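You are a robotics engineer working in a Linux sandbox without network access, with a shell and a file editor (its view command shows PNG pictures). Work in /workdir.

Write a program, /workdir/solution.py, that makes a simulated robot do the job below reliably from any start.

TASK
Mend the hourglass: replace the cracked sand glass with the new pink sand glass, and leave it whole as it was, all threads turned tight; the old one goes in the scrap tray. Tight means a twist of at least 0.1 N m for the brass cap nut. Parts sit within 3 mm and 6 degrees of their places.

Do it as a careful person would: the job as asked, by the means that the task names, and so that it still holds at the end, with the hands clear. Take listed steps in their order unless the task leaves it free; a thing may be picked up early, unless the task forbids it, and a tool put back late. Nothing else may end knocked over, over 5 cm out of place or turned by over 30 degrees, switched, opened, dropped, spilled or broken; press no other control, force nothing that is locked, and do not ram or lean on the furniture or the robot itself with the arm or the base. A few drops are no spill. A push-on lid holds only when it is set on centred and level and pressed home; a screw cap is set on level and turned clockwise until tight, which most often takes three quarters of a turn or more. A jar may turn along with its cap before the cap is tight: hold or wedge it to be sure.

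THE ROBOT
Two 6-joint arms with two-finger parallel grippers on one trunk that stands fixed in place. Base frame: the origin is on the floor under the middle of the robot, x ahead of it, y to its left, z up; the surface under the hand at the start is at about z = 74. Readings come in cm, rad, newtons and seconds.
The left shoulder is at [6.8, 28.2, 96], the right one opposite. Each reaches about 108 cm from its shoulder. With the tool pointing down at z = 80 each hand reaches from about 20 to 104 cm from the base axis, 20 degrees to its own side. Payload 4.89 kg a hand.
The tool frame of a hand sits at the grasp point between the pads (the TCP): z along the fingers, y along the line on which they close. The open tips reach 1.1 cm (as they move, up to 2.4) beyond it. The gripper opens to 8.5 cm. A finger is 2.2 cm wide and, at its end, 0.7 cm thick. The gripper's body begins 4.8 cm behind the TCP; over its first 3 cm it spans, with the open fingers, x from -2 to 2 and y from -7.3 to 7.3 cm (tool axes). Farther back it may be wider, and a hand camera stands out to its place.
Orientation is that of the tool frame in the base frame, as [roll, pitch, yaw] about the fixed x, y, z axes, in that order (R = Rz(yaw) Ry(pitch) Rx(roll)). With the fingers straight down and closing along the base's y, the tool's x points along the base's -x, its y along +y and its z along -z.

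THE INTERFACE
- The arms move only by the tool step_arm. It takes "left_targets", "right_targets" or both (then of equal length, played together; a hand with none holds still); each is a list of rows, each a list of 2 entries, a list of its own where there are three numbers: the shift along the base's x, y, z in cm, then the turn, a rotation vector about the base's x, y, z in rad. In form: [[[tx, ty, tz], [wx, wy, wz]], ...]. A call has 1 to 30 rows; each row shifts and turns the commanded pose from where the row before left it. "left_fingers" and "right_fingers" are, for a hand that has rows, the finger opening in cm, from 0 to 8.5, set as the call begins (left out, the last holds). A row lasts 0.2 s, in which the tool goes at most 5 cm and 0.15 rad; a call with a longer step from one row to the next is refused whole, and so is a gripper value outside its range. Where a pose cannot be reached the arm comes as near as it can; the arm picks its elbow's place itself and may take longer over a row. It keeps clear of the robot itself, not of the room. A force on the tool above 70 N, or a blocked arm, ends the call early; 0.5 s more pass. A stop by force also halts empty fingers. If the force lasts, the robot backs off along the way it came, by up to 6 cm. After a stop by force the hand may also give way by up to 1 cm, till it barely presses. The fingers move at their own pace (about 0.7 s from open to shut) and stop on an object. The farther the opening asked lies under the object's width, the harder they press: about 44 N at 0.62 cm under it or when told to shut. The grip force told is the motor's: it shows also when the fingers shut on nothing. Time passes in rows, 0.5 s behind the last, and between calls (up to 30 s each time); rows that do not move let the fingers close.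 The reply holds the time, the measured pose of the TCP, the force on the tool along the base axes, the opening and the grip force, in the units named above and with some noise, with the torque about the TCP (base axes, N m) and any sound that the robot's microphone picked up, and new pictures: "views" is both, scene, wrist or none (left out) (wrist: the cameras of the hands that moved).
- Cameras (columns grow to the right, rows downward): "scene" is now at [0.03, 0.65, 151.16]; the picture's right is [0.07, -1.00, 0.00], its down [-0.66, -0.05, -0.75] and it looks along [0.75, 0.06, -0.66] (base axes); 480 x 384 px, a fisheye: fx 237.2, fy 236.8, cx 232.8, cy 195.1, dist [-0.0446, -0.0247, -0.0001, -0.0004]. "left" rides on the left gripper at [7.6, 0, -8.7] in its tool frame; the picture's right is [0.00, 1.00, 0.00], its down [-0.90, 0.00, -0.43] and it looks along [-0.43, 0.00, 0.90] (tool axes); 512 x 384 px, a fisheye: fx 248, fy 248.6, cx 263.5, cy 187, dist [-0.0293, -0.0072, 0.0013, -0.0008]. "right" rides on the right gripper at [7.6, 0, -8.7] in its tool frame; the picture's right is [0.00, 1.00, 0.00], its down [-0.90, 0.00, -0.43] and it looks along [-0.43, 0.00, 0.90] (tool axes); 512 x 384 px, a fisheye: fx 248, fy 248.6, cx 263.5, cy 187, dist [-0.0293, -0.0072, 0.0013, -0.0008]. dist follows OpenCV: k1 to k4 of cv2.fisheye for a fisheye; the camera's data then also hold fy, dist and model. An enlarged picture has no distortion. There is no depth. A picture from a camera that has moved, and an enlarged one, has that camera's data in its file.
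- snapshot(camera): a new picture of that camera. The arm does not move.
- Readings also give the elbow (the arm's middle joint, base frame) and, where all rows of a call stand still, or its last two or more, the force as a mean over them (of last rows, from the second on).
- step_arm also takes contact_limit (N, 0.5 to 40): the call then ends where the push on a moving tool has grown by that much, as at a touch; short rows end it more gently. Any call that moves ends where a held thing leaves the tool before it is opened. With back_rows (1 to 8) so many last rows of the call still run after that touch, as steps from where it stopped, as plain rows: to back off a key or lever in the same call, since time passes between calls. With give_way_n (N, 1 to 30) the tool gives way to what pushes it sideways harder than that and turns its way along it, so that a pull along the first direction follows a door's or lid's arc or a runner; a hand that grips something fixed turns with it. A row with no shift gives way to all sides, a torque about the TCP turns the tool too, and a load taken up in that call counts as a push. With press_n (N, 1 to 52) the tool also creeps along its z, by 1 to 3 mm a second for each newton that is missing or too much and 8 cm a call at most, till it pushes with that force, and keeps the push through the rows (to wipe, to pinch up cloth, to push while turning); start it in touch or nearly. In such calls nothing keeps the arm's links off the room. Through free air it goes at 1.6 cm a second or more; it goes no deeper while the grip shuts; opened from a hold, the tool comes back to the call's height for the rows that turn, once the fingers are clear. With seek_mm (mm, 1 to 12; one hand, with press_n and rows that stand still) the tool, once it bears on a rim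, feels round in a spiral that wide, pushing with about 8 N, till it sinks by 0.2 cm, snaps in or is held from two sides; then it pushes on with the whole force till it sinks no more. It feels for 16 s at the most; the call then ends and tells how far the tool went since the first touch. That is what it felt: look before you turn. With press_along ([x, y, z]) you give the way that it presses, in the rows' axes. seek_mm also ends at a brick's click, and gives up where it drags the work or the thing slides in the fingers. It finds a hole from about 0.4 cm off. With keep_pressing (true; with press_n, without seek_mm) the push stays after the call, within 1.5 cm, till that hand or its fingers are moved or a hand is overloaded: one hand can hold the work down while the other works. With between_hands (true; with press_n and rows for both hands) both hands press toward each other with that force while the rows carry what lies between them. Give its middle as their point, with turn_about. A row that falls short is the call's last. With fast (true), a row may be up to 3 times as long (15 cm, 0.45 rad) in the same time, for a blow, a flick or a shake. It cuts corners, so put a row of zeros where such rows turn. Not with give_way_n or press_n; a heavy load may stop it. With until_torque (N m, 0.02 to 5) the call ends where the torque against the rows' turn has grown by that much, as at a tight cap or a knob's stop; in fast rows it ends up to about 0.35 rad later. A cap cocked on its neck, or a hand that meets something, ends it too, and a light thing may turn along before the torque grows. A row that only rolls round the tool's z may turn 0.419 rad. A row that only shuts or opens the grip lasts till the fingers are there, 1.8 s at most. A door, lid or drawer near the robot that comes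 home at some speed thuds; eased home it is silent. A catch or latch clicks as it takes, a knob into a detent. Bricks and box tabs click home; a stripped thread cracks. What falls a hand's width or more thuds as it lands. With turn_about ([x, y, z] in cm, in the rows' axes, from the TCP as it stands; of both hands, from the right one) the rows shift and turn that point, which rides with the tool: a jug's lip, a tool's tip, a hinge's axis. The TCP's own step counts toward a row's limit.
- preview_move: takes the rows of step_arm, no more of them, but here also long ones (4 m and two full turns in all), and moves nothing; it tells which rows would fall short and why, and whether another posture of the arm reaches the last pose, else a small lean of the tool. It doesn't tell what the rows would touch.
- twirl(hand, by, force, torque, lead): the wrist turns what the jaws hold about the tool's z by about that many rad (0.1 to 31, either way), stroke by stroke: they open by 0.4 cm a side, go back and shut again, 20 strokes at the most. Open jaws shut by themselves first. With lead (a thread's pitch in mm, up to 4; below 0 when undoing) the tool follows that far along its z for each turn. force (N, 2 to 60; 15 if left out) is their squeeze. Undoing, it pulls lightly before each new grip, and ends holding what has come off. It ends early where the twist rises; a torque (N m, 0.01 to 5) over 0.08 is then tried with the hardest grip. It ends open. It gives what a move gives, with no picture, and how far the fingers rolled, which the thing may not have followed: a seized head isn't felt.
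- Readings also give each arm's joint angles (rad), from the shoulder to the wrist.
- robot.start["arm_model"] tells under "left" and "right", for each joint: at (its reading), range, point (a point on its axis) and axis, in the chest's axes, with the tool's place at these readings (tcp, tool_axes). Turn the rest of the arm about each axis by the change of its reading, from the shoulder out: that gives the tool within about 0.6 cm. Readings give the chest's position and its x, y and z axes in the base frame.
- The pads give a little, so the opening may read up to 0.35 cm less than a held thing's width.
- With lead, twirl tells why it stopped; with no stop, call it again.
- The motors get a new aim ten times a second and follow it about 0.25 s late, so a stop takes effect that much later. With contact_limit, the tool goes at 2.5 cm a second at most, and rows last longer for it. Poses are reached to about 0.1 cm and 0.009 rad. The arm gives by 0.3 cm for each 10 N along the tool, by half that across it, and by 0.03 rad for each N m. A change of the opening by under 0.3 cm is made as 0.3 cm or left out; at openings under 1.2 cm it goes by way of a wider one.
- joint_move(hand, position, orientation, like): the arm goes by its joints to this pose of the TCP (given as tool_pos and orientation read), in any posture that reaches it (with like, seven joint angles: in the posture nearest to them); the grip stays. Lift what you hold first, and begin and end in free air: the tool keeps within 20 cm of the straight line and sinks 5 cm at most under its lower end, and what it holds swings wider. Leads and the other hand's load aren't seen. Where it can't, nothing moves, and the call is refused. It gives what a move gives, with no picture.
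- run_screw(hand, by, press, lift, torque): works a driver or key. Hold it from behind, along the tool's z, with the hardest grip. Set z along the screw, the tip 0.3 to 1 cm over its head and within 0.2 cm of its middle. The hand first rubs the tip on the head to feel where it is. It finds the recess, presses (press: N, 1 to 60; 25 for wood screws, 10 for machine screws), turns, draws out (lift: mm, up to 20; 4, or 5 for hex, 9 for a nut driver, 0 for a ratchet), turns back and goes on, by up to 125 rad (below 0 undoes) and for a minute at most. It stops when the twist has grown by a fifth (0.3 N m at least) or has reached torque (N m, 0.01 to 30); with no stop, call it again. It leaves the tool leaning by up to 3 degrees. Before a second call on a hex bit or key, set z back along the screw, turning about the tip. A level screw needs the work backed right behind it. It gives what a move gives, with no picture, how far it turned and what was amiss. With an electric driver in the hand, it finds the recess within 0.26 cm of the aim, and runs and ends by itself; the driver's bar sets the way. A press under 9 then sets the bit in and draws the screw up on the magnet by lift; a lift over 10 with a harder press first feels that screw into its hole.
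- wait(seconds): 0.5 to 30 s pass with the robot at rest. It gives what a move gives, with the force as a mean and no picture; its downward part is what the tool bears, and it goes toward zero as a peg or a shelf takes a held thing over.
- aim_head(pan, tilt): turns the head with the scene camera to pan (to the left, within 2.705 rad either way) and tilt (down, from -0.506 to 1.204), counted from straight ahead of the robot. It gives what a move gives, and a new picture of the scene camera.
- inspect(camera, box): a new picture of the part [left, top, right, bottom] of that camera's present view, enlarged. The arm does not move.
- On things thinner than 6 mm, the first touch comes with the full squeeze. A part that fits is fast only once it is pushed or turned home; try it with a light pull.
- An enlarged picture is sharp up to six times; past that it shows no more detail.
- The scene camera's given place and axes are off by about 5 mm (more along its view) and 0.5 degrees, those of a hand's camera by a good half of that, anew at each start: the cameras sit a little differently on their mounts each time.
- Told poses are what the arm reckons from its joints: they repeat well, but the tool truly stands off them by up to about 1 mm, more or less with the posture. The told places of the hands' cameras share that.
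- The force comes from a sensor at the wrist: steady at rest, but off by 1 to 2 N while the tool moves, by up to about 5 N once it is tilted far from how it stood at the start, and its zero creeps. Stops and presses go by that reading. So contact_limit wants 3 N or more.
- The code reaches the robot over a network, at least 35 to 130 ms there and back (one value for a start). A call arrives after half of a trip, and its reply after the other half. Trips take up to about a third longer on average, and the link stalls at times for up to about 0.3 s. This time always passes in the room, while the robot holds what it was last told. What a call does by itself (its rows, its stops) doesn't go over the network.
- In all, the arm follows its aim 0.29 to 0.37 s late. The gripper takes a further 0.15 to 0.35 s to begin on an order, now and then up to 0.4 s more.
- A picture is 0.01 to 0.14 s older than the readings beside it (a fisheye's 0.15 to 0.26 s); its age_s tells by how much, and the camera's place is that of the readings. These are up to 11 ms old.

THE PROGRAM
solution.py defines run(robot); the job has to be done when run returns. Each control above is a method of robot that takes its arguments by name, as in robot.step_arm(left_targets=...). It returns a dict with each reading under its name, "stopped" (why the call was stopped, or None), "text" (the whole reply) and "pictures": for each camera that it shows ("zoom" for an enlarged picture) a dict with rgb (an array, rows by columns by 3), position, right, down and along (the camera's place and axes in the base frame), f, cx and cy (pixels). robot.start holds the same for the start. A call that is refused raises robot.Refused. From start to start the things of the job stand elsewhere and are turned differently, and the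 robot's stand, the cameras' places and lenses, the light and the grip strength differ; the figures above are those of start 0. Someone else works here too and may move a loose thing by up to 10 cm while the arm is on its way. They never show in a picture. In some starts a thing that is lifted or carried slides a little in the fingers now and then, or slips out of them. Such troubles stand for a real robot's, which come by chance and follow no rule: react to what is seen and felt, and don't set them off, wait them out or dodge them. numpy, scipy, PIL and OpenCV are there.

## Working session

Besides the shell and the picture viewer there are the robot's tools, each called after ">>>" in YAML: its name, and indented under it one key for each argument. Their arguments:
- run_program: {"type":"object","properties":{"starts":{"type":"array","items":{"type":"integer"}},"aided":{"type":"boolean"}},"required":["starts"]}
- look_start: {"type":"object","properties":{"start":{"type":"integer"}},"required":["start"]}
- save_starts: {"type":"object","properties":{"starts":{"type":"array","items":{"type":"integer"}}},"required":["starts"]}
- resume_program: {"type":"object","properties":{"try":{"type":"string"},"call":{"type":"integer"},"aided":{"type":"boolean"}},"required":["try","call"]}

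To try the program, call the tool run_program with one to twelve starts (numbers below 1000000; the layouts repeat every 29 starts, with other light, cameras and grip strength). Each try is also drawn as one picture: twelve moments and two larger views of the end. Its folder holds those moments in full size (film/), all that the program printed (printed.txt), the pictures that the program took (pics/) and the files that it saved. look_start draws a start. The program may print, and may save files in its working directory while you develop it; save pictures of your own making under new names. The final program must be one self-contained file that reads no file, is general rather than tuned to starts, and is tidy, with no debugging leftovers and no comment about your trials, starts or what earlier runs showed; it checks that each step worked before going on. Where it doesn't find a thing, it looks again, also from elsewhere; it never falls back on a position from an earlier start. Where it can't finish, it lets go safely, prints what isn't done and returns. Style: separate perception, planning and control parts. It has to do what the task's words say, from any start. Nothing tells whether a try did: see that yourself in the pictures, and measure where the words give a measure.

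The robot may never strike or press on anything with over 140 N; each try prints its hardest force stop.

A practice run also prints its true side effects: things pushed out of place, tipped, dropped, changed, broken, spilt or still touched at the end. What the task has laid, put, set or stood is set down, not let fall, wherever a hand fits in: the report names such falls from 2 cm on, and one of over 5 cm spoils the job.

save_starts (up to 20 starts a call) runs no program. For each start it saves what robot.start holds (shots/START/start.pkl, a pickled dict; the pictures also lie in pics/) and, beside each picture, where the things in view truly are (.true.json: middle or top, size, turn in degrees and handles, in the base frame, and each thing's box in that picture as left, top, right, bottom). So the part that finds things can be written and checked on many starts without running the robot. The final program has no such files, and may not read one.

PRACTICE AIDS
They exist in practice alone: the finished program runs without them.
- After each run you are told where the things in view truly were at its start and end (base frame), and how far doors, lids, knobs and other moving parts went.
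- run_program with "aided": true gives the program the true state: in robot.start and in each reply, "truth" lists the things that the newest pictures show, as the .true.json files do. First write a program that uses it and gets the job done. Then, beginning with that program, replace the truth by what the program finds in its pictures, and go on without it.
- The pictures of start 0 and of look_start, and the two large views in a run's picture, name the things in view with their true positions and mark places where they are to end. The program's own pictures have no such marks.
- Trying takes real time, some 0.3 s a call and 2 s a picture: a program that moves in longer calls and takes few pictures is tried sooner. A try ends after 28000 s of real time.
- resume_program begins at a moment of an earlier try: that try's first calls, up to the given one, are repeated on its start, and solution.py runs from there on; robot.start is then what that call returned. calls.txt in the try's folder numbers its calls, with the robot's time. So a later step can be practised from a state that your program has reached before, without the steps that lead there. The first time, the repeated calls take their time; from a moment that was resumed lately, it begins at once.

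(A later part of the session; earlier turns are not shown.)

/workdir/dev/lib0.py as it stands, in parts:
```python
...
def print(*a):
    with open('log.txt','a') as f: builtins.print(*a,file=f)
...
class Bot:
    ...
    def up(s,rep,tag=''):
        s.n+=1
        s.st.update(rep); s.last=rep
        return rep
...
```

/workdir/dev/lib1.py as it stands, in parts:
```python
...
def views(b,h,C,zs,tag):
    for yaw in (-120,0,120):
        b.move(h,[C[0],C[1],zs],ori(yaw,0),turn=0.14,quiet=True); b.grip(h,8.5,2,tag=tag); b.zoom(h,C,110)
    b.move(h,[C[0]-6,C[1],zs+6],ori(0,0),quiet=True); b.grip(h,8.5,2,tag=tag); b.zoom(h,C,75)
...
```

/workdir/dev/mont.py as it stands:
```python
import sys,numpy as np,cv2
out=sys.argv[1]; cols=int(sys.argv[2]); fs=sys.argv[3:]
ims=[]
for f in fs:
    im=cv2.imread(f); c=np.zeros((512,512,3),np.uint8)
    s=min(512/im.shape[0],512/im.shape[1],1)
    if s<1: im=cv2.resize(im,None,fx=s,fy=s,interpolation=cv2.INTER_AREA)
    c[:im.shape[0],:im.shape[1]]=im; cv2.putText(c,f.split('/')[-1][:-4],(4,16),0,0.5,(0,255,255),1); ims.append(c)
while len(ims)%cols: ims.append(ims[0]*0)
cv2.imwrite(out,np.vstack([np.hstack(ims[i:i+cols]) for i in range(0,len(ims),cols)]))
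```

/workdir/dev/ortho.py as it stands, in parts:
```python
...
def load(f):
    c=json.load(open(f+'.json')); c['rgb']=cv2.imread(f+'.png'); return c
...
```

View /workdir/tmp/m1.png

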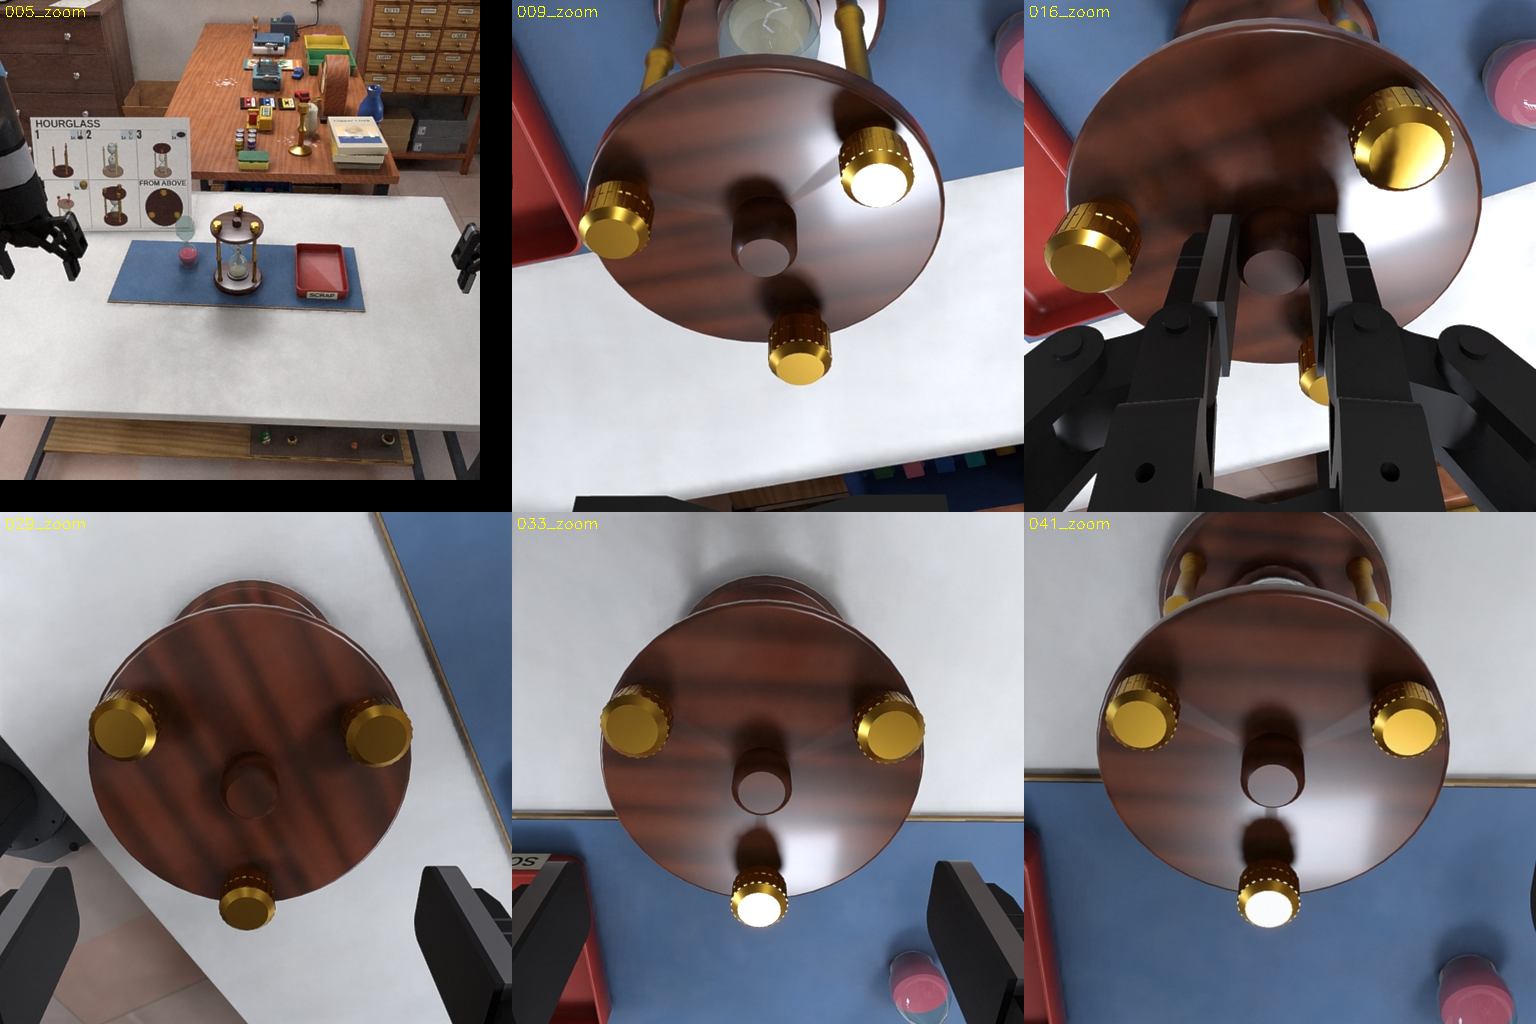

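View /workdir/tmp/m2.png

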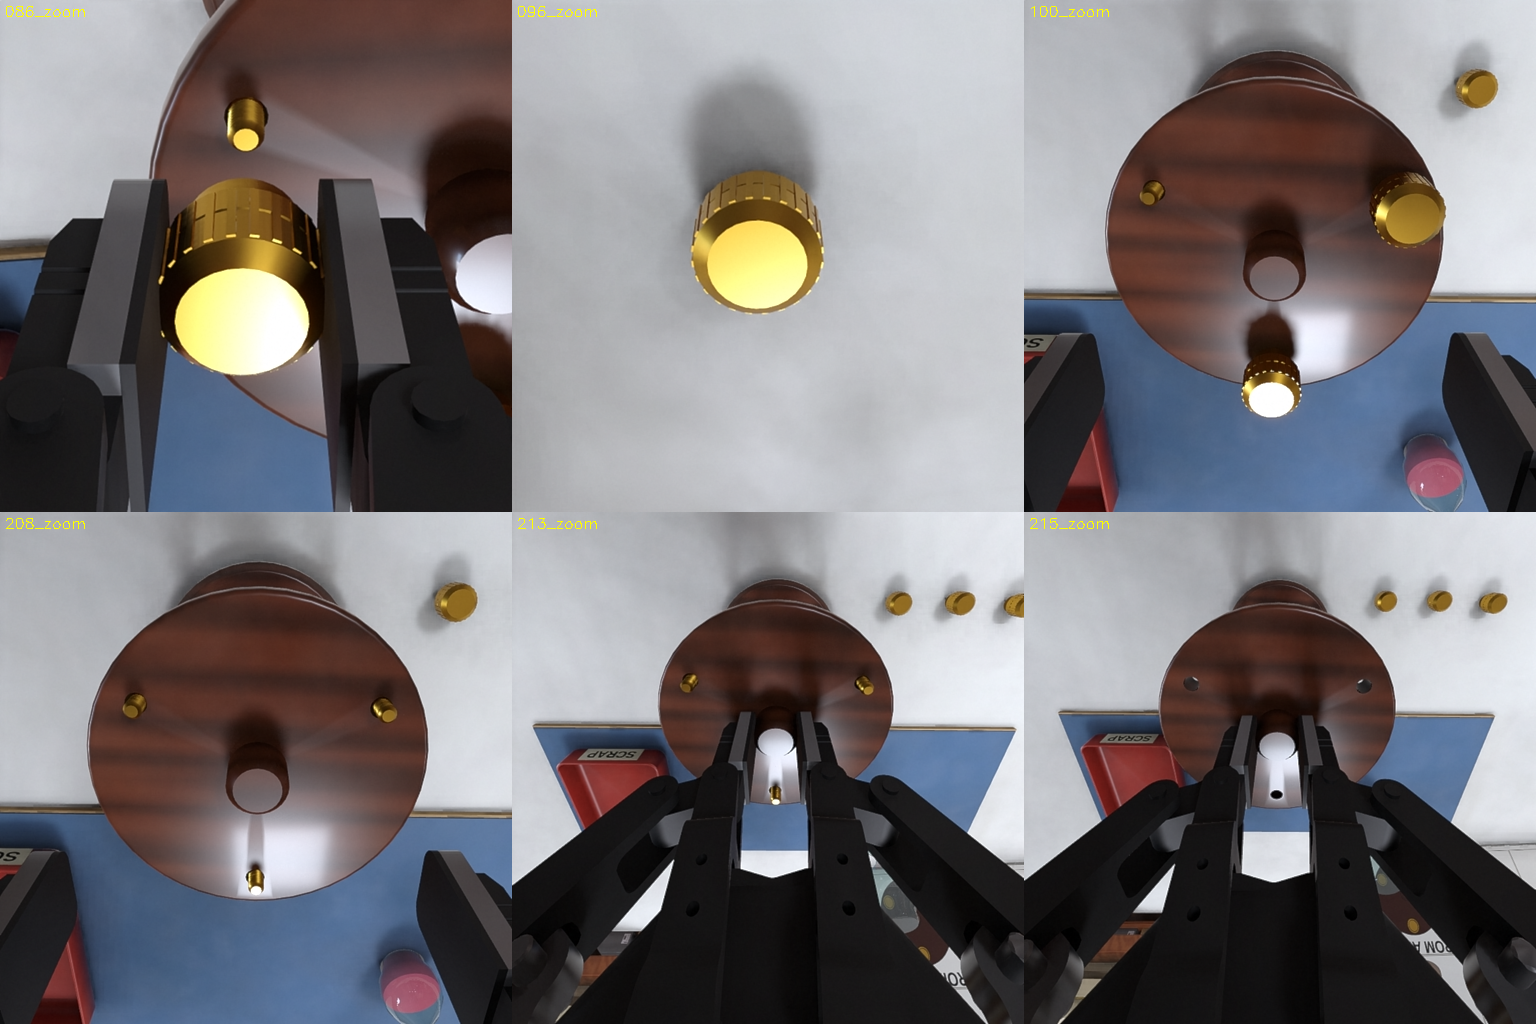

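View /workdir/tmp/m3.png

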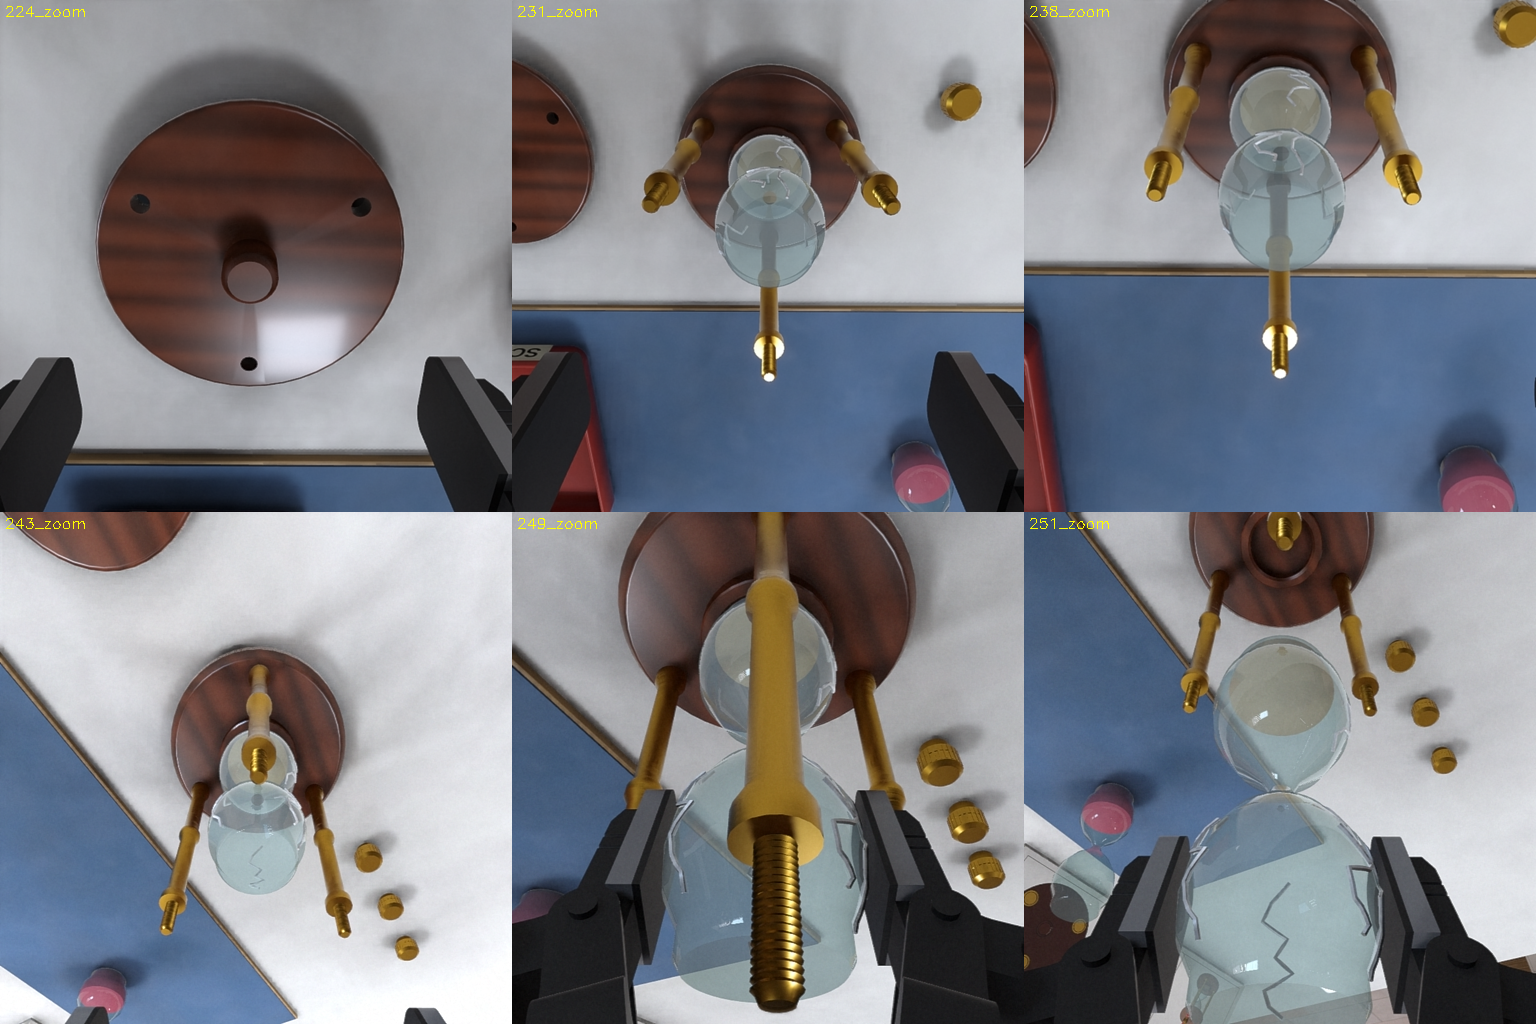

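View /workdir/tmp/m4.png

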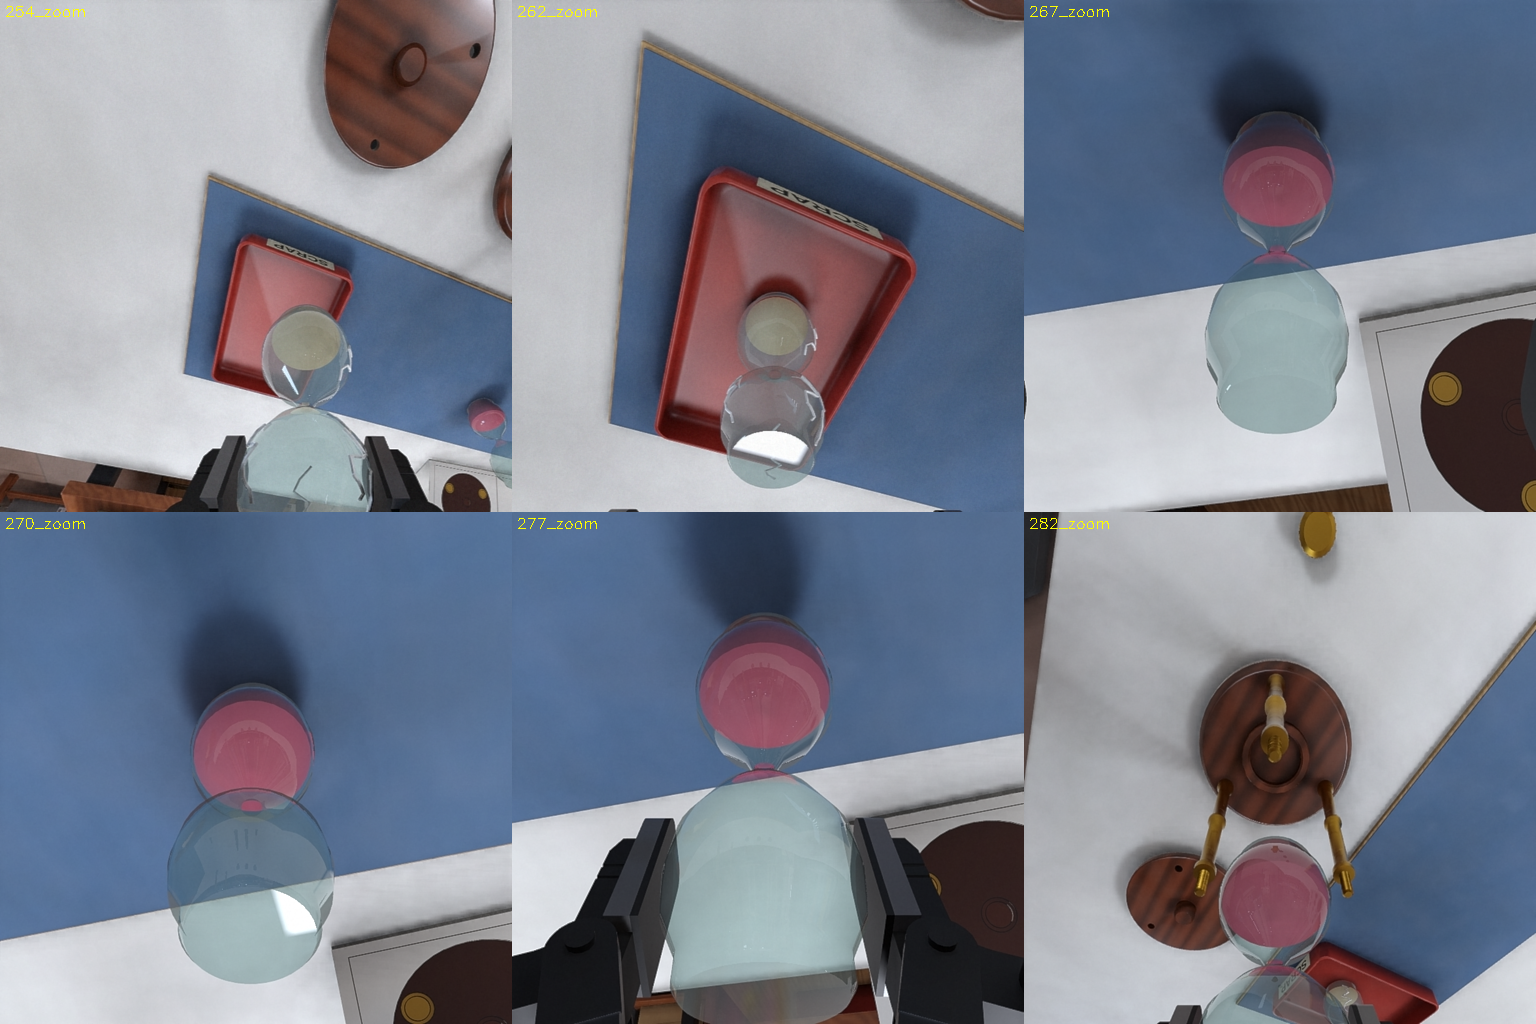

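View /workdir/tmp/m5.png

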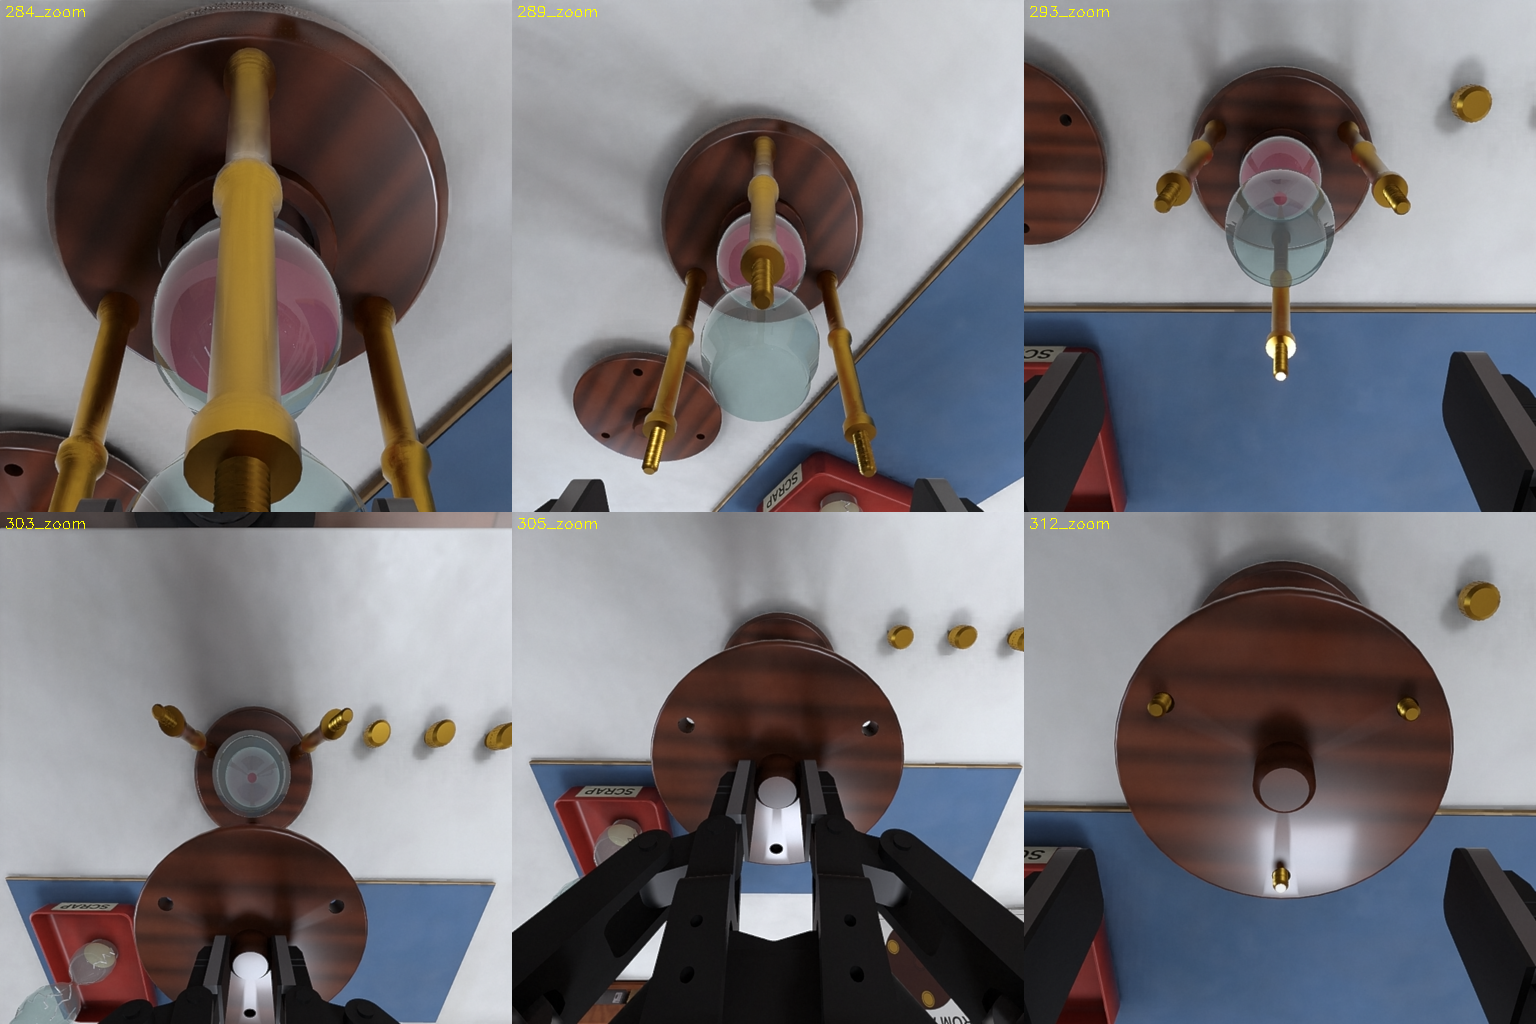

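```bash
cd /workdir; ls runs/005_start0/pics/*zoom.png runs/006_start0/pics/*zoom.png; cat runs/010_start4/pics/033_zoom.json; echo; cat runs/010_start4/pics/000_left.json; python3 - <<'E'
import pickle
s=pickle.load(open('shots/3/start.pkl','rb'))
print(s.keys()); print({k:(v if k!='rgb' else v.shape) for k,v in s['pictures']['left'].items()})
E
python3 dev/mont.py tmp/m1.png 3 $(ls runs/005_start0/pics/*zoom.png | head -9)
```

```text
runs/005_start0/pics/003_zoom.png
runs/005_start0/pics/006_zoom.png
runs/005_start0/pics/011_zoom.png
runs/005_start0/pics/012_zoom.png
runs/005_start0/pics/013_zoom.png
runs/005_start0/pics/016_zoom.png
runs/005_start0/pics/020_zoom.png
{"position": [59.38, 7.07, 106.6], "right": [0.0024, 1.0, -0.0022], "down": [0.9016, -0.0013, 0.4325], "along": [0.4325, -0.003, -0.9016], "f": 487.7, "cx": 254.4, "cy": 266.8, "age_s": 0.197}
{"position": [44.61, 28.24, 120.78], "right": [-0.002, 1.0, 0.0027], "down": [0.9031, 0.0006, 0.4295], "along": [0.4295, 0.0032, -0.9031], "f": 248.0, "cx": 263.5, "cy": 187.0, "fy": 248.6, "dist": [-0.0293, -0.0072, 0.0013, -0.0008], "model": "fisheye", "age_s": 0.204}dict_keys(['stopped', 'text', 'time_s', 'left_tool_pos', 'left_orientation', 'left_contact_force', 'left_moment', 'left_grip_width', 'left_grip_force', 'left_joint angles', 'left_elbow', 'right_tool_pos', 'right_orientation', 'right_contact_force', 'right_moment', 'right_grip_width', 'right_grip_force', 'right_joint angles', 'right_elbow', 'chest position', 'chest axes', 'head pan, tilt', 'pictures', 'arm_model'])
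{'position': array([ 43.77,  22.43, 121.  ]), 'right': array([ 6.e-04,  1.e+00, -1.e-04]), 'down': array([ 9.022e-01, -5.000e-04,  4.312e-01]), 'along': array([ 4.312e-01, -4.000e-04, -9.022e-01]), 'f': 248.0, 'cx': 263.5, 'cy': 187.0, 'fy': 248.6, 'dist': array([-0.0293, -0.0072,  0.0013, -0.0008]), 'model': 'fisheye', 'age_s': 0.205, 'rgb': (384, 512, 3)}ls: cannot access 'runs/006_start0/pics/*zoom.png': No such file or directory
```

View /workdir/tmp/m1.png

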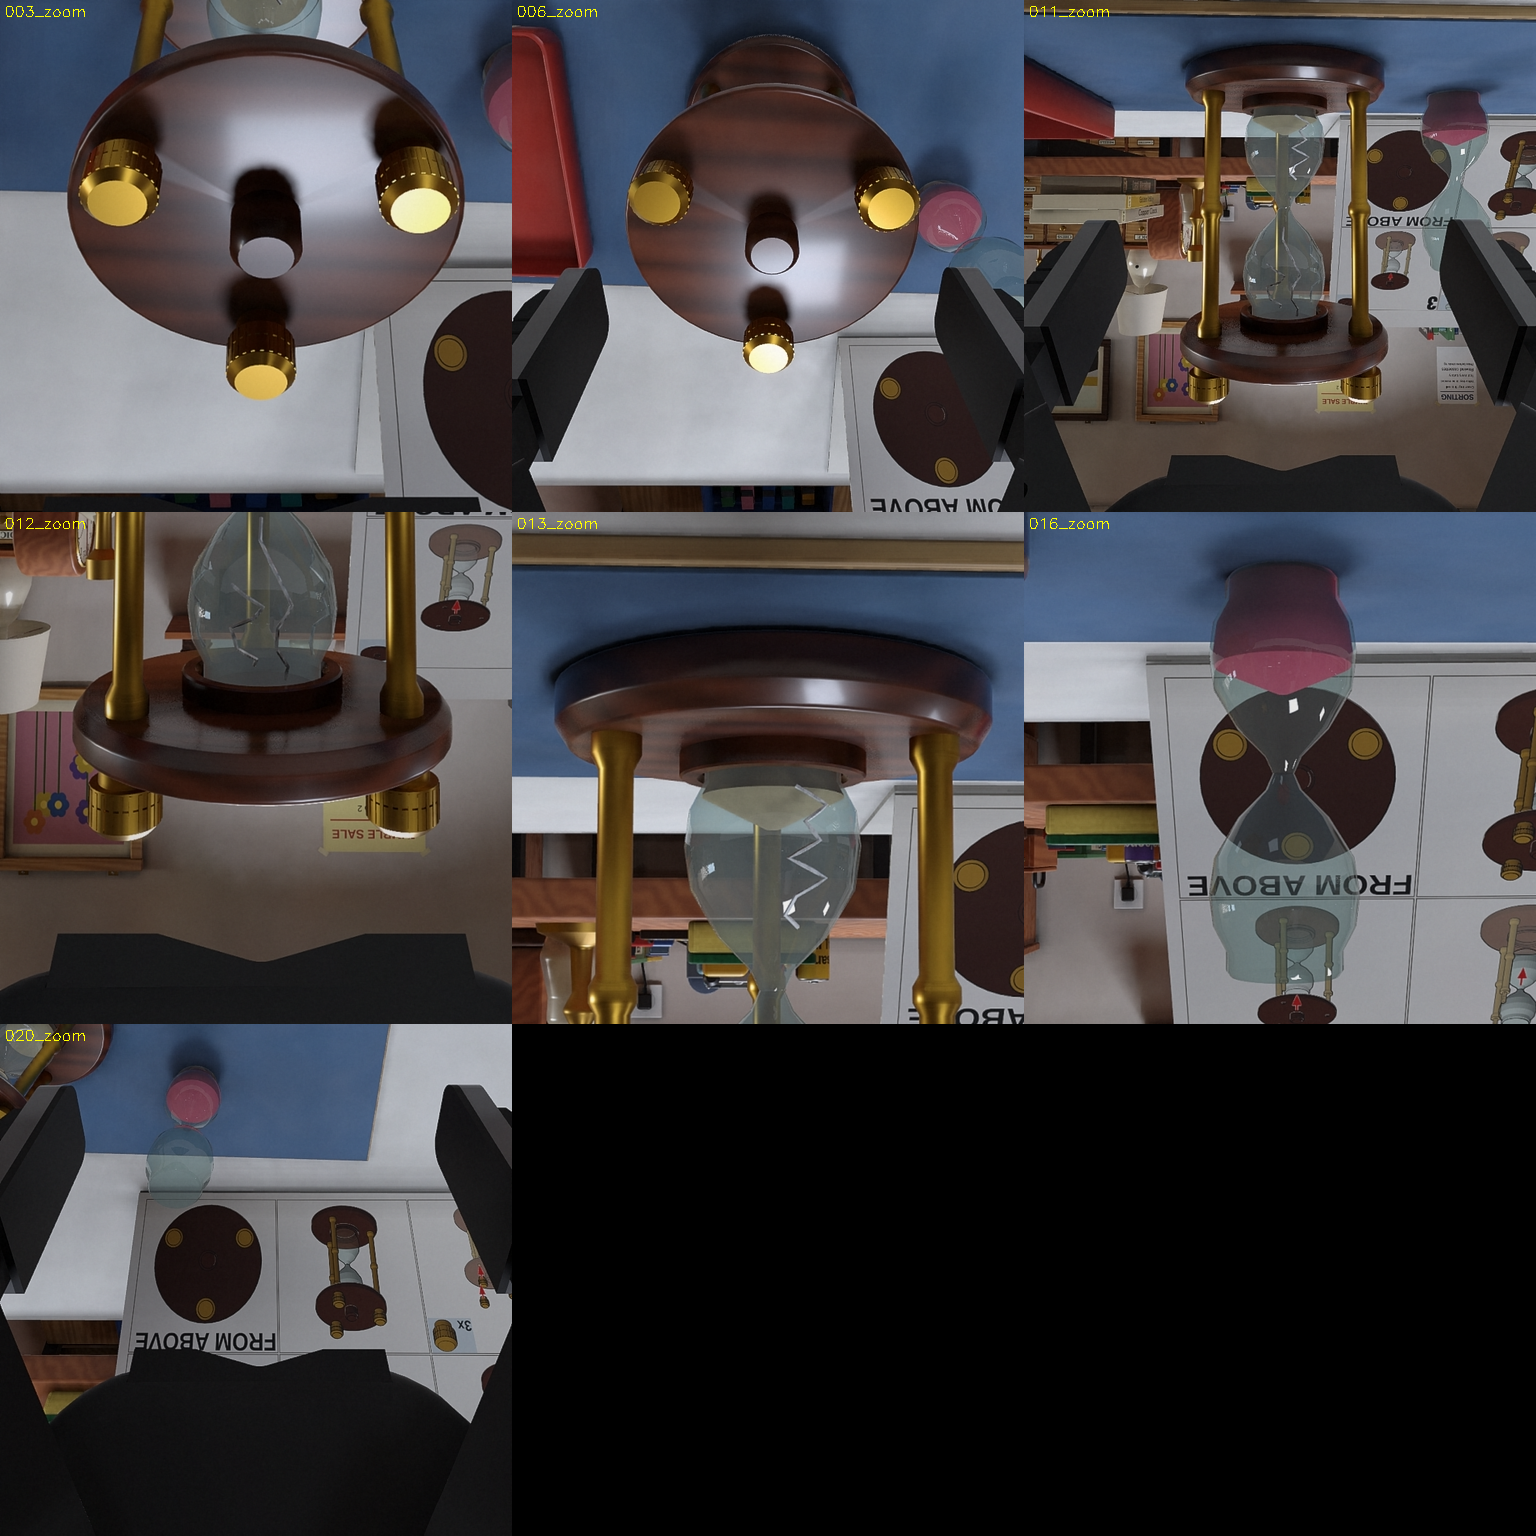

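```bash
mkdir -p /workdir/src; cd /workdir; cat > src/a_geometry.py <<'E'
"""Mends the hourglass: swaps its cracked sand glass for the pink one.

Lengths are in cm, angles in rad, places in the robot's base frame.
"""
from dataclasses import dataclass, field

import cv2
import numpy as np
from scipy.spatial.transform import Rotation

UP = np.array([0.0, 0.0, 1.0])
TURN = 2 * np.pi


class Trouble(Exception):
    """A step did not work and could not be put right."""


def turned(vector):
    return Rotation.from_rotvec(vector).as_matrix()


def turn_between(start, end):
    return Rotation.from_matrix(end @ start.T).as_rotvec()


def heading(angle):
    return np.array([np.cos(angle), np.sin(angle), 0.0])


def bearing(vector):
    return np.arctan2(vector[1], vector[0])


def wrapped(angle, period=TURN):
    return (angle + period / 2) % period - period / 2


def span(vector):
    """Length of the level part of a vector."""
    return np.hypot(vector[0], vector[1])


def at_height(point, z):
    return np.array([point[0], point[1], z])


@dataclass
class Pose:
    """Place and axes (columns) of a body."""
    place: np.ndarray
    axes: np.ndarray = field(default_factory=lambda: np.eye(3))

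    @staticmethod
    def upright(place, yaw=0.0):
        return Pose(np.array(place, float), turned(UP * yaw))

    @property
    def yaw(self):
        return bearing(self.axes[:, 0])

    @property
    def tilt(self):
        return np.arccos(np.clip(self.axes[2, 2], -1, 1))

    def out(self, points):
        return np.asarray(points) @ self.axes.T + self.place

    def into(self, points):
        return (np.asarray(points) - self.place) @ self.axes

    def __matmul__(self, other):
        return Pose(self.out(other.place), self.axes @ other.axes)

    def inverse(self):
        return Pose(-self.place @ self.axes, self.axes.T)

    def shifted(self, shift):
        return Pose(self.place + shift, self.axes)

    def nudged(self, change):
        """Shifted by change[:3] and turned about its own place by change[3:]."""
        return Pose(self.place + change[:3], turned(change[3:]) @ self.axes)
E
cat > src/b_shapes.py <<'E'


# ---------------------------------------------------------------------------
# Perception: shapes of the parts
# ---------------------------------------------------------------------------

POST_CIRCLE = 4.7
POSTS = [POST_CIRCLE * heading(k * TURN / 3) for k in range(3)]
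GLASS_SEAT = 1.8        # heights over the foot of the frame
SHOULDER = 15.0
PLATE_TOP = 16.2
STUD_TOP = 17.0
KNOB_HEIGHT = 1.6       # over the top of the plate
PLATE_DEPTH = 1.9       # under the top of the plate, with the ring
NUT_HEIGHT = 2.0
GLASS_HEIGHT = 13.1
GLASS_BELLY = 10.1


class Lathe:
    """A solid of revolution, given by its profile of (radius, height) from the bottom up."""

    def __init__(self, name, profile, at=(0, 0, 0), creases=(), opaque=True, spacing=0.12):
        self.name, self.at = name, np.array(at, float)
        self.creases, self.opaque, self.spacing = creases, opaque, spacing
        self.profile = np.array([(0, profile[0][1]), *profile, (0, profile[-1][1])], float)
        step = np.diff(self.profile, axis=0)
        self.normals = np.c_[step[:, 1], -step[:, 0]] / np.linalg.norm(step, axis=1)[:, None]

    def moved(self, name, shift):
        return Lathe(name, self.profile[1:-1], self.at + shift, self.creases, self.opaque, self.spacing)

    def holds(self, points):
        local = points - self.at
        radii, heights = self.profile[1:-1].T
        radius = np.interp(local[..., 2], heights, radii, left=0, right=0)
        return np.hypot(local[..., 0], local[..., 1]) < radius - 0.03

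    def edges(self, eye):
        """Points and tangents of the outline and the creases as seen from the eye."""
        eye = eye - self.at
        away, side = max(span(eye), 1e-6), bearing(eye)
        radial, vertical = self.normals.T
        lead = vertical * (eye[2] - self.profile[:-1, 1]) - radial * self.profile[:-1, 0]
        points, tangents = [np.zeros((0, 3))], [np.zeros((0, 3))]
        for k in range(1, len(self.profile) - 1):
            radius, height = self.profile[k]
            angle = np.linspace(0, TURN, max(20, int(TURN * radius / self.spacing)), endpoint=False)
            below, above = (lead[j] + radial[j] * away * np.cos(angle - side) > 0 for j in (k - 1, k))
            convex = radial[k - 1] * vertical[k] > vertical[k - 1] * radial[k]
            angle = angle[(convex & (below != above)) | ((k - 1 in self.creases) & below & above)]
            points.append(np.c_[radius * np.cos(angle), radius * np.sin(angle), height + 0 * angle])
            tangents.append(np.c_[-np.sin(angle), np.cos(angle), 0 * angle])
        for k in np.flatnonzero(np.abs(lead) < np.abs(radial) * away):
            step = self.profile[k + 1] - self.profile[k]
            count = int(np.linalg.norm(step) / self.spacing)
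            line = self.profile[k] + step * (np.arange(count)[:, None] + 0.5) / max(count, 1)
            for sign in (1, -1):
                plane = np.array([heading(side + sign * np.arccos(-lead[k] / (radial[k] * away))), UP])
                points.append(line @ plane)
                tangents.append(np.tile(step @ plane / np.linalg.norm(step), (count, 1)))
        return np.vstack(points) + self.at, np.vstack(tangents)


def nut_shape():
    return [Lathe("nut", [(0.8, 0), (0.8, 0.25), (1.03, 0.45), (1.03, 1.65), (0.75, NUT_HEIGHT)],
                  creases=(4,), spacing=0.08)]


def plate_shape(holes=True):
    """The end plate; its origin is the middle of its top face."""
    shape = [Lathe("plate", [(5.75, -1.2), (6.0, -0.95), (6.0, -0.3), (5.8, 0)], spacing=0.2),
             Lathe("knob", [(0.85, 0), (1.05, 0.3), (1.05, 1.3), (0.8, KNOB_HEIGHT)], creases=(3,))]
    if holes:
        shape += [Lathe(f"hole{k}", [(0.37, 0)], post, creases=(0,), opaque=False)
                  for k, post in enumerate(POSTS)]
    return shape


def glass_shape(pink):
    half = [(1.85, 0), (1.85, 0.7), (2.25, 1.7), (2.4, 3.0), (2.1, 4.1), (1.35, 5.2), (0.55, 6.1), (0.35, 6.55)]
    profile = half + [(radius, GLASS_HEIGHT - height) for radius, height in half[-2::-1]]
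    shape = [Lathe("glass", profile, opaque=False, spacing=0.15)]
    if pink:
        shape.append(Lathe("sand", [(2.1, 1.7), (2.25, 2.7)], opaque=False))
    return shape


def stud_shape(k, foot):
    return Lathe(f"stud{k}", [(0.3, foot), (0.3, STUD_TOP - 0.1), (0.21, STUD_TOP)], POSTS[k],
                 creases=(2,), spacing=0.06)


def frame_shape(plate=False, nuts=(), glass=False):
    """The frame with the parts that are on it; its origin is the middle of its foot."""
    shape = [Lathe("base", [(6.0, 0), (6.0, 1.3), (5.6, GLASS_SEAT)], spacing=0.4)]
    for k, post in enumerate(POSTS):
        shape.append(Lathe(f"post{k}", [(0.45, GLASS_SEAT), (0.45, 14.1)], post, spacing=0.5))
        shape.append(Lathe(f"shoulder{k}", [(0.45, 14.1), (0.65, 14.5), (0.65, SHOULDER)], post, spacing=0.1))
        if k in nuts:
            shape.append(nut_shape()[0].moved(f"nut{k}", post + UP * PLATE_TOP))
        else:
            shape.append(stud_shape(k, PLATE_TOP if plate else SHOULDER))
    if plate:
        shape += [lathe.moved(lathe.name, UP * PLATE_TOP) for lathe in plate_shape(holes=False)]
    return shape
E
cat > src/c_vision.py <<'E'


# ---------------------------------------------------------------------------
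# Perception: pictures, and fitting shapes to their edges
# ---------------------------------------------------------------------------

SIGHT_STEPS = np.r_[np.arange(0.1, 2.5, 0.15), np.arange(2.5, 22, 0.5)]


def camera_pose(picture):
    return Pose(np.array(picture["position"], float),
                np.array([picture["right"], picture["down"], picture["along"]], float).T)


class View:
    """An enlarged (pinhole) picture. A view from a hand knows where its fingers are."""

    def __init__(self, picture, mount_error, tool=None, opening=0.0):
        self.rgb = np.asarray(picture["rgb"])[..., :3].astype(np.float32)
        self.told = camera_pose(picture)
        self.focal, self.centre = picture["f"], np.array([picture["cx"], picture["cy"]])
        self.size = np.array(self.rgb.shape[1::-1])
        self.mount_error, self.tool, self.opening = mount_error, tool, opening
        self.blockers = []
        smooth = cv2.GaussianBlur(self.rgb, (0, 0), 0.9)
        self.slopes = [cv2.Sobel(smooth, -1, *order, scale=1 / 8) for order in ((1, 0), (0, 1))]
        self.grain = max(0.5, np.percentile(np.linalg.norm(self.slopes[0], axis=2), 40))

    def camera(self, change=0.0):
        return self.told @ Pose(np.zeros(3)).nudged(self.mount_error + change)

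    def project(self, points, change=0.0):
        local = self.camera(change).into(points)
        return self.centre + self.focal * local[..., :2] / np.maximum(local[..., 2:], 0.1)

    def on_level(self, pixels, z):
        """Where the rays through these pixels meet the level plane at height z."""
        camera = self.camera()
        flat = (np.asarray(pixels, float) - self.centre) / self.focal
        rays = np.concatenate([flat, np.ones_like(flat[..., :1])], axis=-1) @ camera.axes.T
        return camera.place + rays * (z - camera.place[2]) / np.minimum(rays[..., 2:], -1e-3)

    def scale(self, point):
        """Pixels to a cm at this point."""
        return self.focal / self.camera().into(point)[2]

    def shows(self, points, bodies=()):
        """Which points are in the picture and not behind the fingers or the (shape, pose) bodies."""
        pixels = self.project(points)
        free = np.all((pixels > 3) & (pixels < self.size - 4), axis=-1)
        rays = self.camera().place - points
        lengths = np.linalg.norm(rays, axis=1)[:, None]
        path = points[:, None] + (rays / lengths)[:, None] * np.minimum(SIGHT_STEPS, lengths)[..., None]
        for shape, pose in [*bodies, *self.blockers]:
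            local = pose.into(path)
            for lathe in shape:
                if lathe.opaque:
                    free &= ~lathe.holds(local).any(axis=1)
        if self.tool is not None:
            x, y, z = np.moveaxis(self.tool.into(path), -1, 0)
            x, y = np.abs(x), np.abs(y) - self.opening / 2
            tips = (x < 1.25) & (y > -0.12) & (y < 1.6) & (z < 2.5 - 0.1 * max(0, self.opening - 3))
            links = (x < 2.1) & (y > -0.12) & (y < 0.8 - z * 1.2) & (z < 0)
            palm = (x < 3.9) & (y < 4) & (z < -4.6)
            free &= ~(tips | links | palm).any(axis=1)
        return free

    @staticmethod
    def sample(image, pixels):
        grid = np.asarray(pixels, np.float32)
        flat = grid.reshape(len(grid), -1, 2)
        values = cv2.remap(image, flat, None, cv2.INTER_LINEAR, borderMode=cv2.BORDER_CONSTANT)
        return values.reshape(grid.shape[:-1] + image.shape[2:])

    def contrast(self, pixels, normals):
        """How clearly an edge runs through these pixels across these normals."""
        along_x, along_y = (self.sample(slope, pixels) for slope in self.slopes)
        across = np.linalg.norm(along_x * normals[..., :1] + along_y * normals[..., 1:], axis=-1)
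        lengthwise = np.linalg.norm(along_y * normals[..., :1] - along_x * normals[..., 1:], axis=-1)
        return np.maximum(across - lengthwise, 0)

    def belief(self, contrast):
        return contrast ** 2 / (contrast ** 2 + (2.0 + 3 * self.grain) ** 2)


class Trace:
    """The edges that a shape at a pose should show in a view."""

    def __init__(self, view, shape, pose):
        self.view = view
        found = [lathe.edges(pose.into(view.camera().place)) for lathe in shape]
        points, tangents = (np.vstack(column) for column in zip(*found))
        names = np.concatenate([[lathe.name] * len(edge[0]) for lathe, edge in zip(shape, found)])
        shown = view.shows(pose.out(points), [(shape, pose)])
        self.points, self.names = points[shown], names[shown]
        self.pixels = view.project(pose.out(self.points))
        ahead = view.project(pose.out(self.points + 0.01 * tangents[shown])) - self.pixels
        self.normals = ahead[:, ::-1] * [1, -1] / np.maximum(np.linalg.norm(ahead, axis=1), 1e-9)[:, None]

    def probe(self, reach):
        """Finds the picture's edges within this many pixels across each expected one."""
        steps = np.arange(-reach - 1, reach + 1.1, 0.5)
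        normals = self.normals[:, None]
        contrast = self.view.contrast(self.pixels[:, None] + normals * steps[:, None], normals)
        before, here, after = contrast[:, :-2], contrast[:, 1:-1], contrast[:, 2:]
        peak = (here > before) & (here >= after)
        self.offsets = steps[1:-1] + 0.25 * peak * (after - before) / np.maximum(2 * here - before - after, 1e-6)
        self.beliefs = peak * self.view.belief(here)
        self.strengths = peak * np.sqrt(here)

    def across(self, pose, change=0.0):
        return np.sum((self.view.project(pose.out(self.points), change) - self.pixels) * self.normals, axis=1)

    def match(self, across, slack):
        """Distance to the likeliest edge of each point, and the weight that it deserves."""
        gaps = self.offsets - across[:, None]
        nearness = 1 / (1 + (gaps / slack) ** 2) ** 2
        best = np.arange(len(gaps)), np.argmax(self.strengths * nearness, axis=1)
        return gaps[best], (self.beliefs * nearness)[best]


@dataclass
class Fit:
    pose: Pose
    support: dict       # for each piece of the shape: the share of its edges that was found
    score: float
    mount_change: np.ndarray


def fit_shape(views, shape, pose, freedom, reach=0.3, mount_freedom=np.zeros(6)):
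    """Refines a pose, and on request the camera's mount, until the shape lies on the views' edges.

    freedom tells how far each of the three shifts and three turns may plausibly go.
    """
    freedom = np.r_[freedom, mount_freedom]
    free = np.flatnonzero(freedom)
    state, traces, weights = np.zeros(12), [], []
    widest = max(3.0, reach * views[0].scale(pose.place))
    for slack in np.geomspace(widest * 0.7, 1.2, 4):
        current = pose.nudged(state[:6])
        traces = [trace for trace in (Trace(view, shape, current) for view in views) if len(trace.points)]
        if not traces:
            return Fit(pose, {}, 0.0, np.zeros(6))

        def across(state):
            return [trace.across(pose.nudged(state[:6]), state[6:]) for trace in traces]

        for trace, offset in zip(traces, across(state)):
            trace.probe(int(2.5 * slack + np.abs(offset).max()))
        here = np.concatenate(across(state))
        slopes = np.array([np.concatenate(across(state + 1e-3 * freedom * np.eye(12)[k])) - here
                           for k in free]).T / 1e-3
        for _ in range(8):
            gaps, weights = (np.concatenate(column) for column in zip(
                *(trace.match(offset, slack) for trace, offset in zip(traces, across(state)))))
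            weighted = slopes.T * weights / (3 * slack) ** 2
            step = np.linalg.solve(weighted @ slopes + np.eye(len(free)),
                                   weighted @ gaps - state[free] / freedom[free])
            state[free] += step * freedom[free]
    names = np.concatenate([trace.names for trace in traces])
    support = {name: weights[names == name].mean() for name in set(names)}
    return Fit(pose.nudged(state[:6]), support, weights.mean(), state[6:])
E
cat > dev/tk.py <<'E'
import json,glob,sys,time,re
for _f in sorted(glob.glob('/workdir/src/[a-d]_*.py')): exec(open(_f).read())
np.set_printoptions(precision=3,suppress=True,linewidth=200)
MOUNT=Pose(np.array([7.6,0,-8.7]),np.array([[0,1,0],[-0.9026,0,-0.4305],[-0.4305,0,0.9026]]).T)
def load(f,err=np.zeros(6),opening=8.5,hand=True):
    c=json.load(open(f+'.json')); c['rgb']=cv2.imread(f+'.png')[...,::-1]
    return View(c,err,camera_pose(c)@MOUNT.inverse() if hand else None,opening)
def draw(v,bodies,k=2):
    im=cv2.resize(v.rgb[...,::-1].astype('u1'),None,fx=k,fy=k,interpolation=cv2.INTER_CUBIC)
    for s,p in bodies:
        t=Trace(v,s,p)
        for u in t.pixels: cv2.circle(im,tuple(int(x) for x in np.round(((u+.5)*k-.5)*8)),6,(0,255,0),-1,shift=3)
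    return im
def sup(f): return ' '.join(f'{k}:{v:.2f}' for k,v in sorted(f.support.items()))
def desc(f): return f'{f.pose.place} yaw {np.degrees(f.pose.yaw):.2f} tilt {np.degrees(f.pose.tilt):.2f} score {f.score:.2f}'
E
cat > dev/t1.py <<'E'
exec(open('/workdir/dev/tk.py').read())
P='runs/010_start4/pics/'
err=np.zeros(6)
vs=[load(P+n+'_zoom',err) for n in ('029','033','037','041')]
sh=frame_shape(True,(0,1,2)); pose=Pose.upright([67.0,7.2,74],-0.02)
t=time.time()
for i in range(3):
    f=fit_shape(vs,sh,pose,[1,1,.3,.005,.005,.1],0.4 if i==0 else .15,np.array([.3,.3,.3,.006,.006,.006])); err+=f.mount_change; pose=f.pose
    print(desc(f),err,sup(f),time.time()-t)
cv2.imwrite('tmp/a.png',np.hstack([draw(v,[(sh,pose)]) for v in vs[::3]]))
E
python3 dev/t1.py; grep -n "calib" -A2 runs/010_start4/log.txt | head -20 | cut -c1-400
```

```text
[66.99   7.109 74.043] yaw -1.74 tilt 0.15 score 0.46 [0.212 0.009 0.05  0.003 0.    0.004] base:0.72 knob:0.40 nut0:0.37 nut1:0.39 nut2:0.37 plate:0.71 post1:0.35 post2:0.35 0.9625799655914307
[66.983  7.115 74.056] yaw -1.80 tilt 0.18 score 0.46 [ 0.224 -0.011  0.05   0.002 -0.     0.006] base:0.72 knob:0.36 nut0:0.39 nut1:0.38 nut2:0.35 plate:0.72 post1:0.40 post2:0.29 1.8014469146728516
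[66.98   7.117 74.058] yaw -1.85 tilt 0.19 score 0.46 [ 0.226 -0.012  0.049  0.002 -0.     0.007] base:0.72 knob:0.36 nut0:0.39 nut1:0.38 nut2:0.35 plate:0.72 post1:0.38 post2:0.30 2.479372024536133
21:[22] calib t=30.8 p=[66.99, 6.93, 98.01] tilt=[-1. -4.] yaw=1.045 F=[0.3, -0.2, -0.3] Mz=0.0 w=8.47 g=0.1 
22-[23] zoom left [154, 71, 374, 291] 1.96 times; it has an f, cx and cy of it
23:[25] calib t=35.9 p=[67.13, 6.94, 97.99] tilt=[ 3. -4.] yaw=3.138 F=[-0.2, -0.2, -0.3] Mz=-0.02 w=8.47 g=0.1 
24-[26] zoom left [154, 73, 374, 293] 1.97 times; it has an f, cx and cy of it
25:[28] calib t=40.9 p=[67.14, 6.93, 97.98] tilt=[ 0. -2.] yaw=-1.045 F=[-0.1, -0.1, -0.3] Mz=-0.01 w=8.47 g=0.1 
26-[29] zoom left [153, 74, 373, 294] 1.97 times; it has an f, cx and cy of it
27:[31] calib t=46.0 p=[61.14, 6.97, 103.94] tilt=[ 3. -4.] yaw=-3.138 F=[0.0, -0.1, -0.2] Mz=-0.01 w=8.47 g=0.1 
28-[32] zoom left [189, 136, 339, 286] 3.10 times; it has an f, cx and cy of it
29-     T frame [67.1, 7.0, 82.5] -92.0 0 | pink [93.2, 19.8, 81.2] -91.0 0 | plate [67.1, 7.0, 90.0] -92.0 0 | nut [71.8, 6.9, 91.2] -92.0 0 | nut [64.9, 11.1, 91.2] -92.0 0 | nut [64.6, 3.0, 91.2] -92.0 0 | cracked [67.1, 7.0, 82.3] -92.0 0
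```

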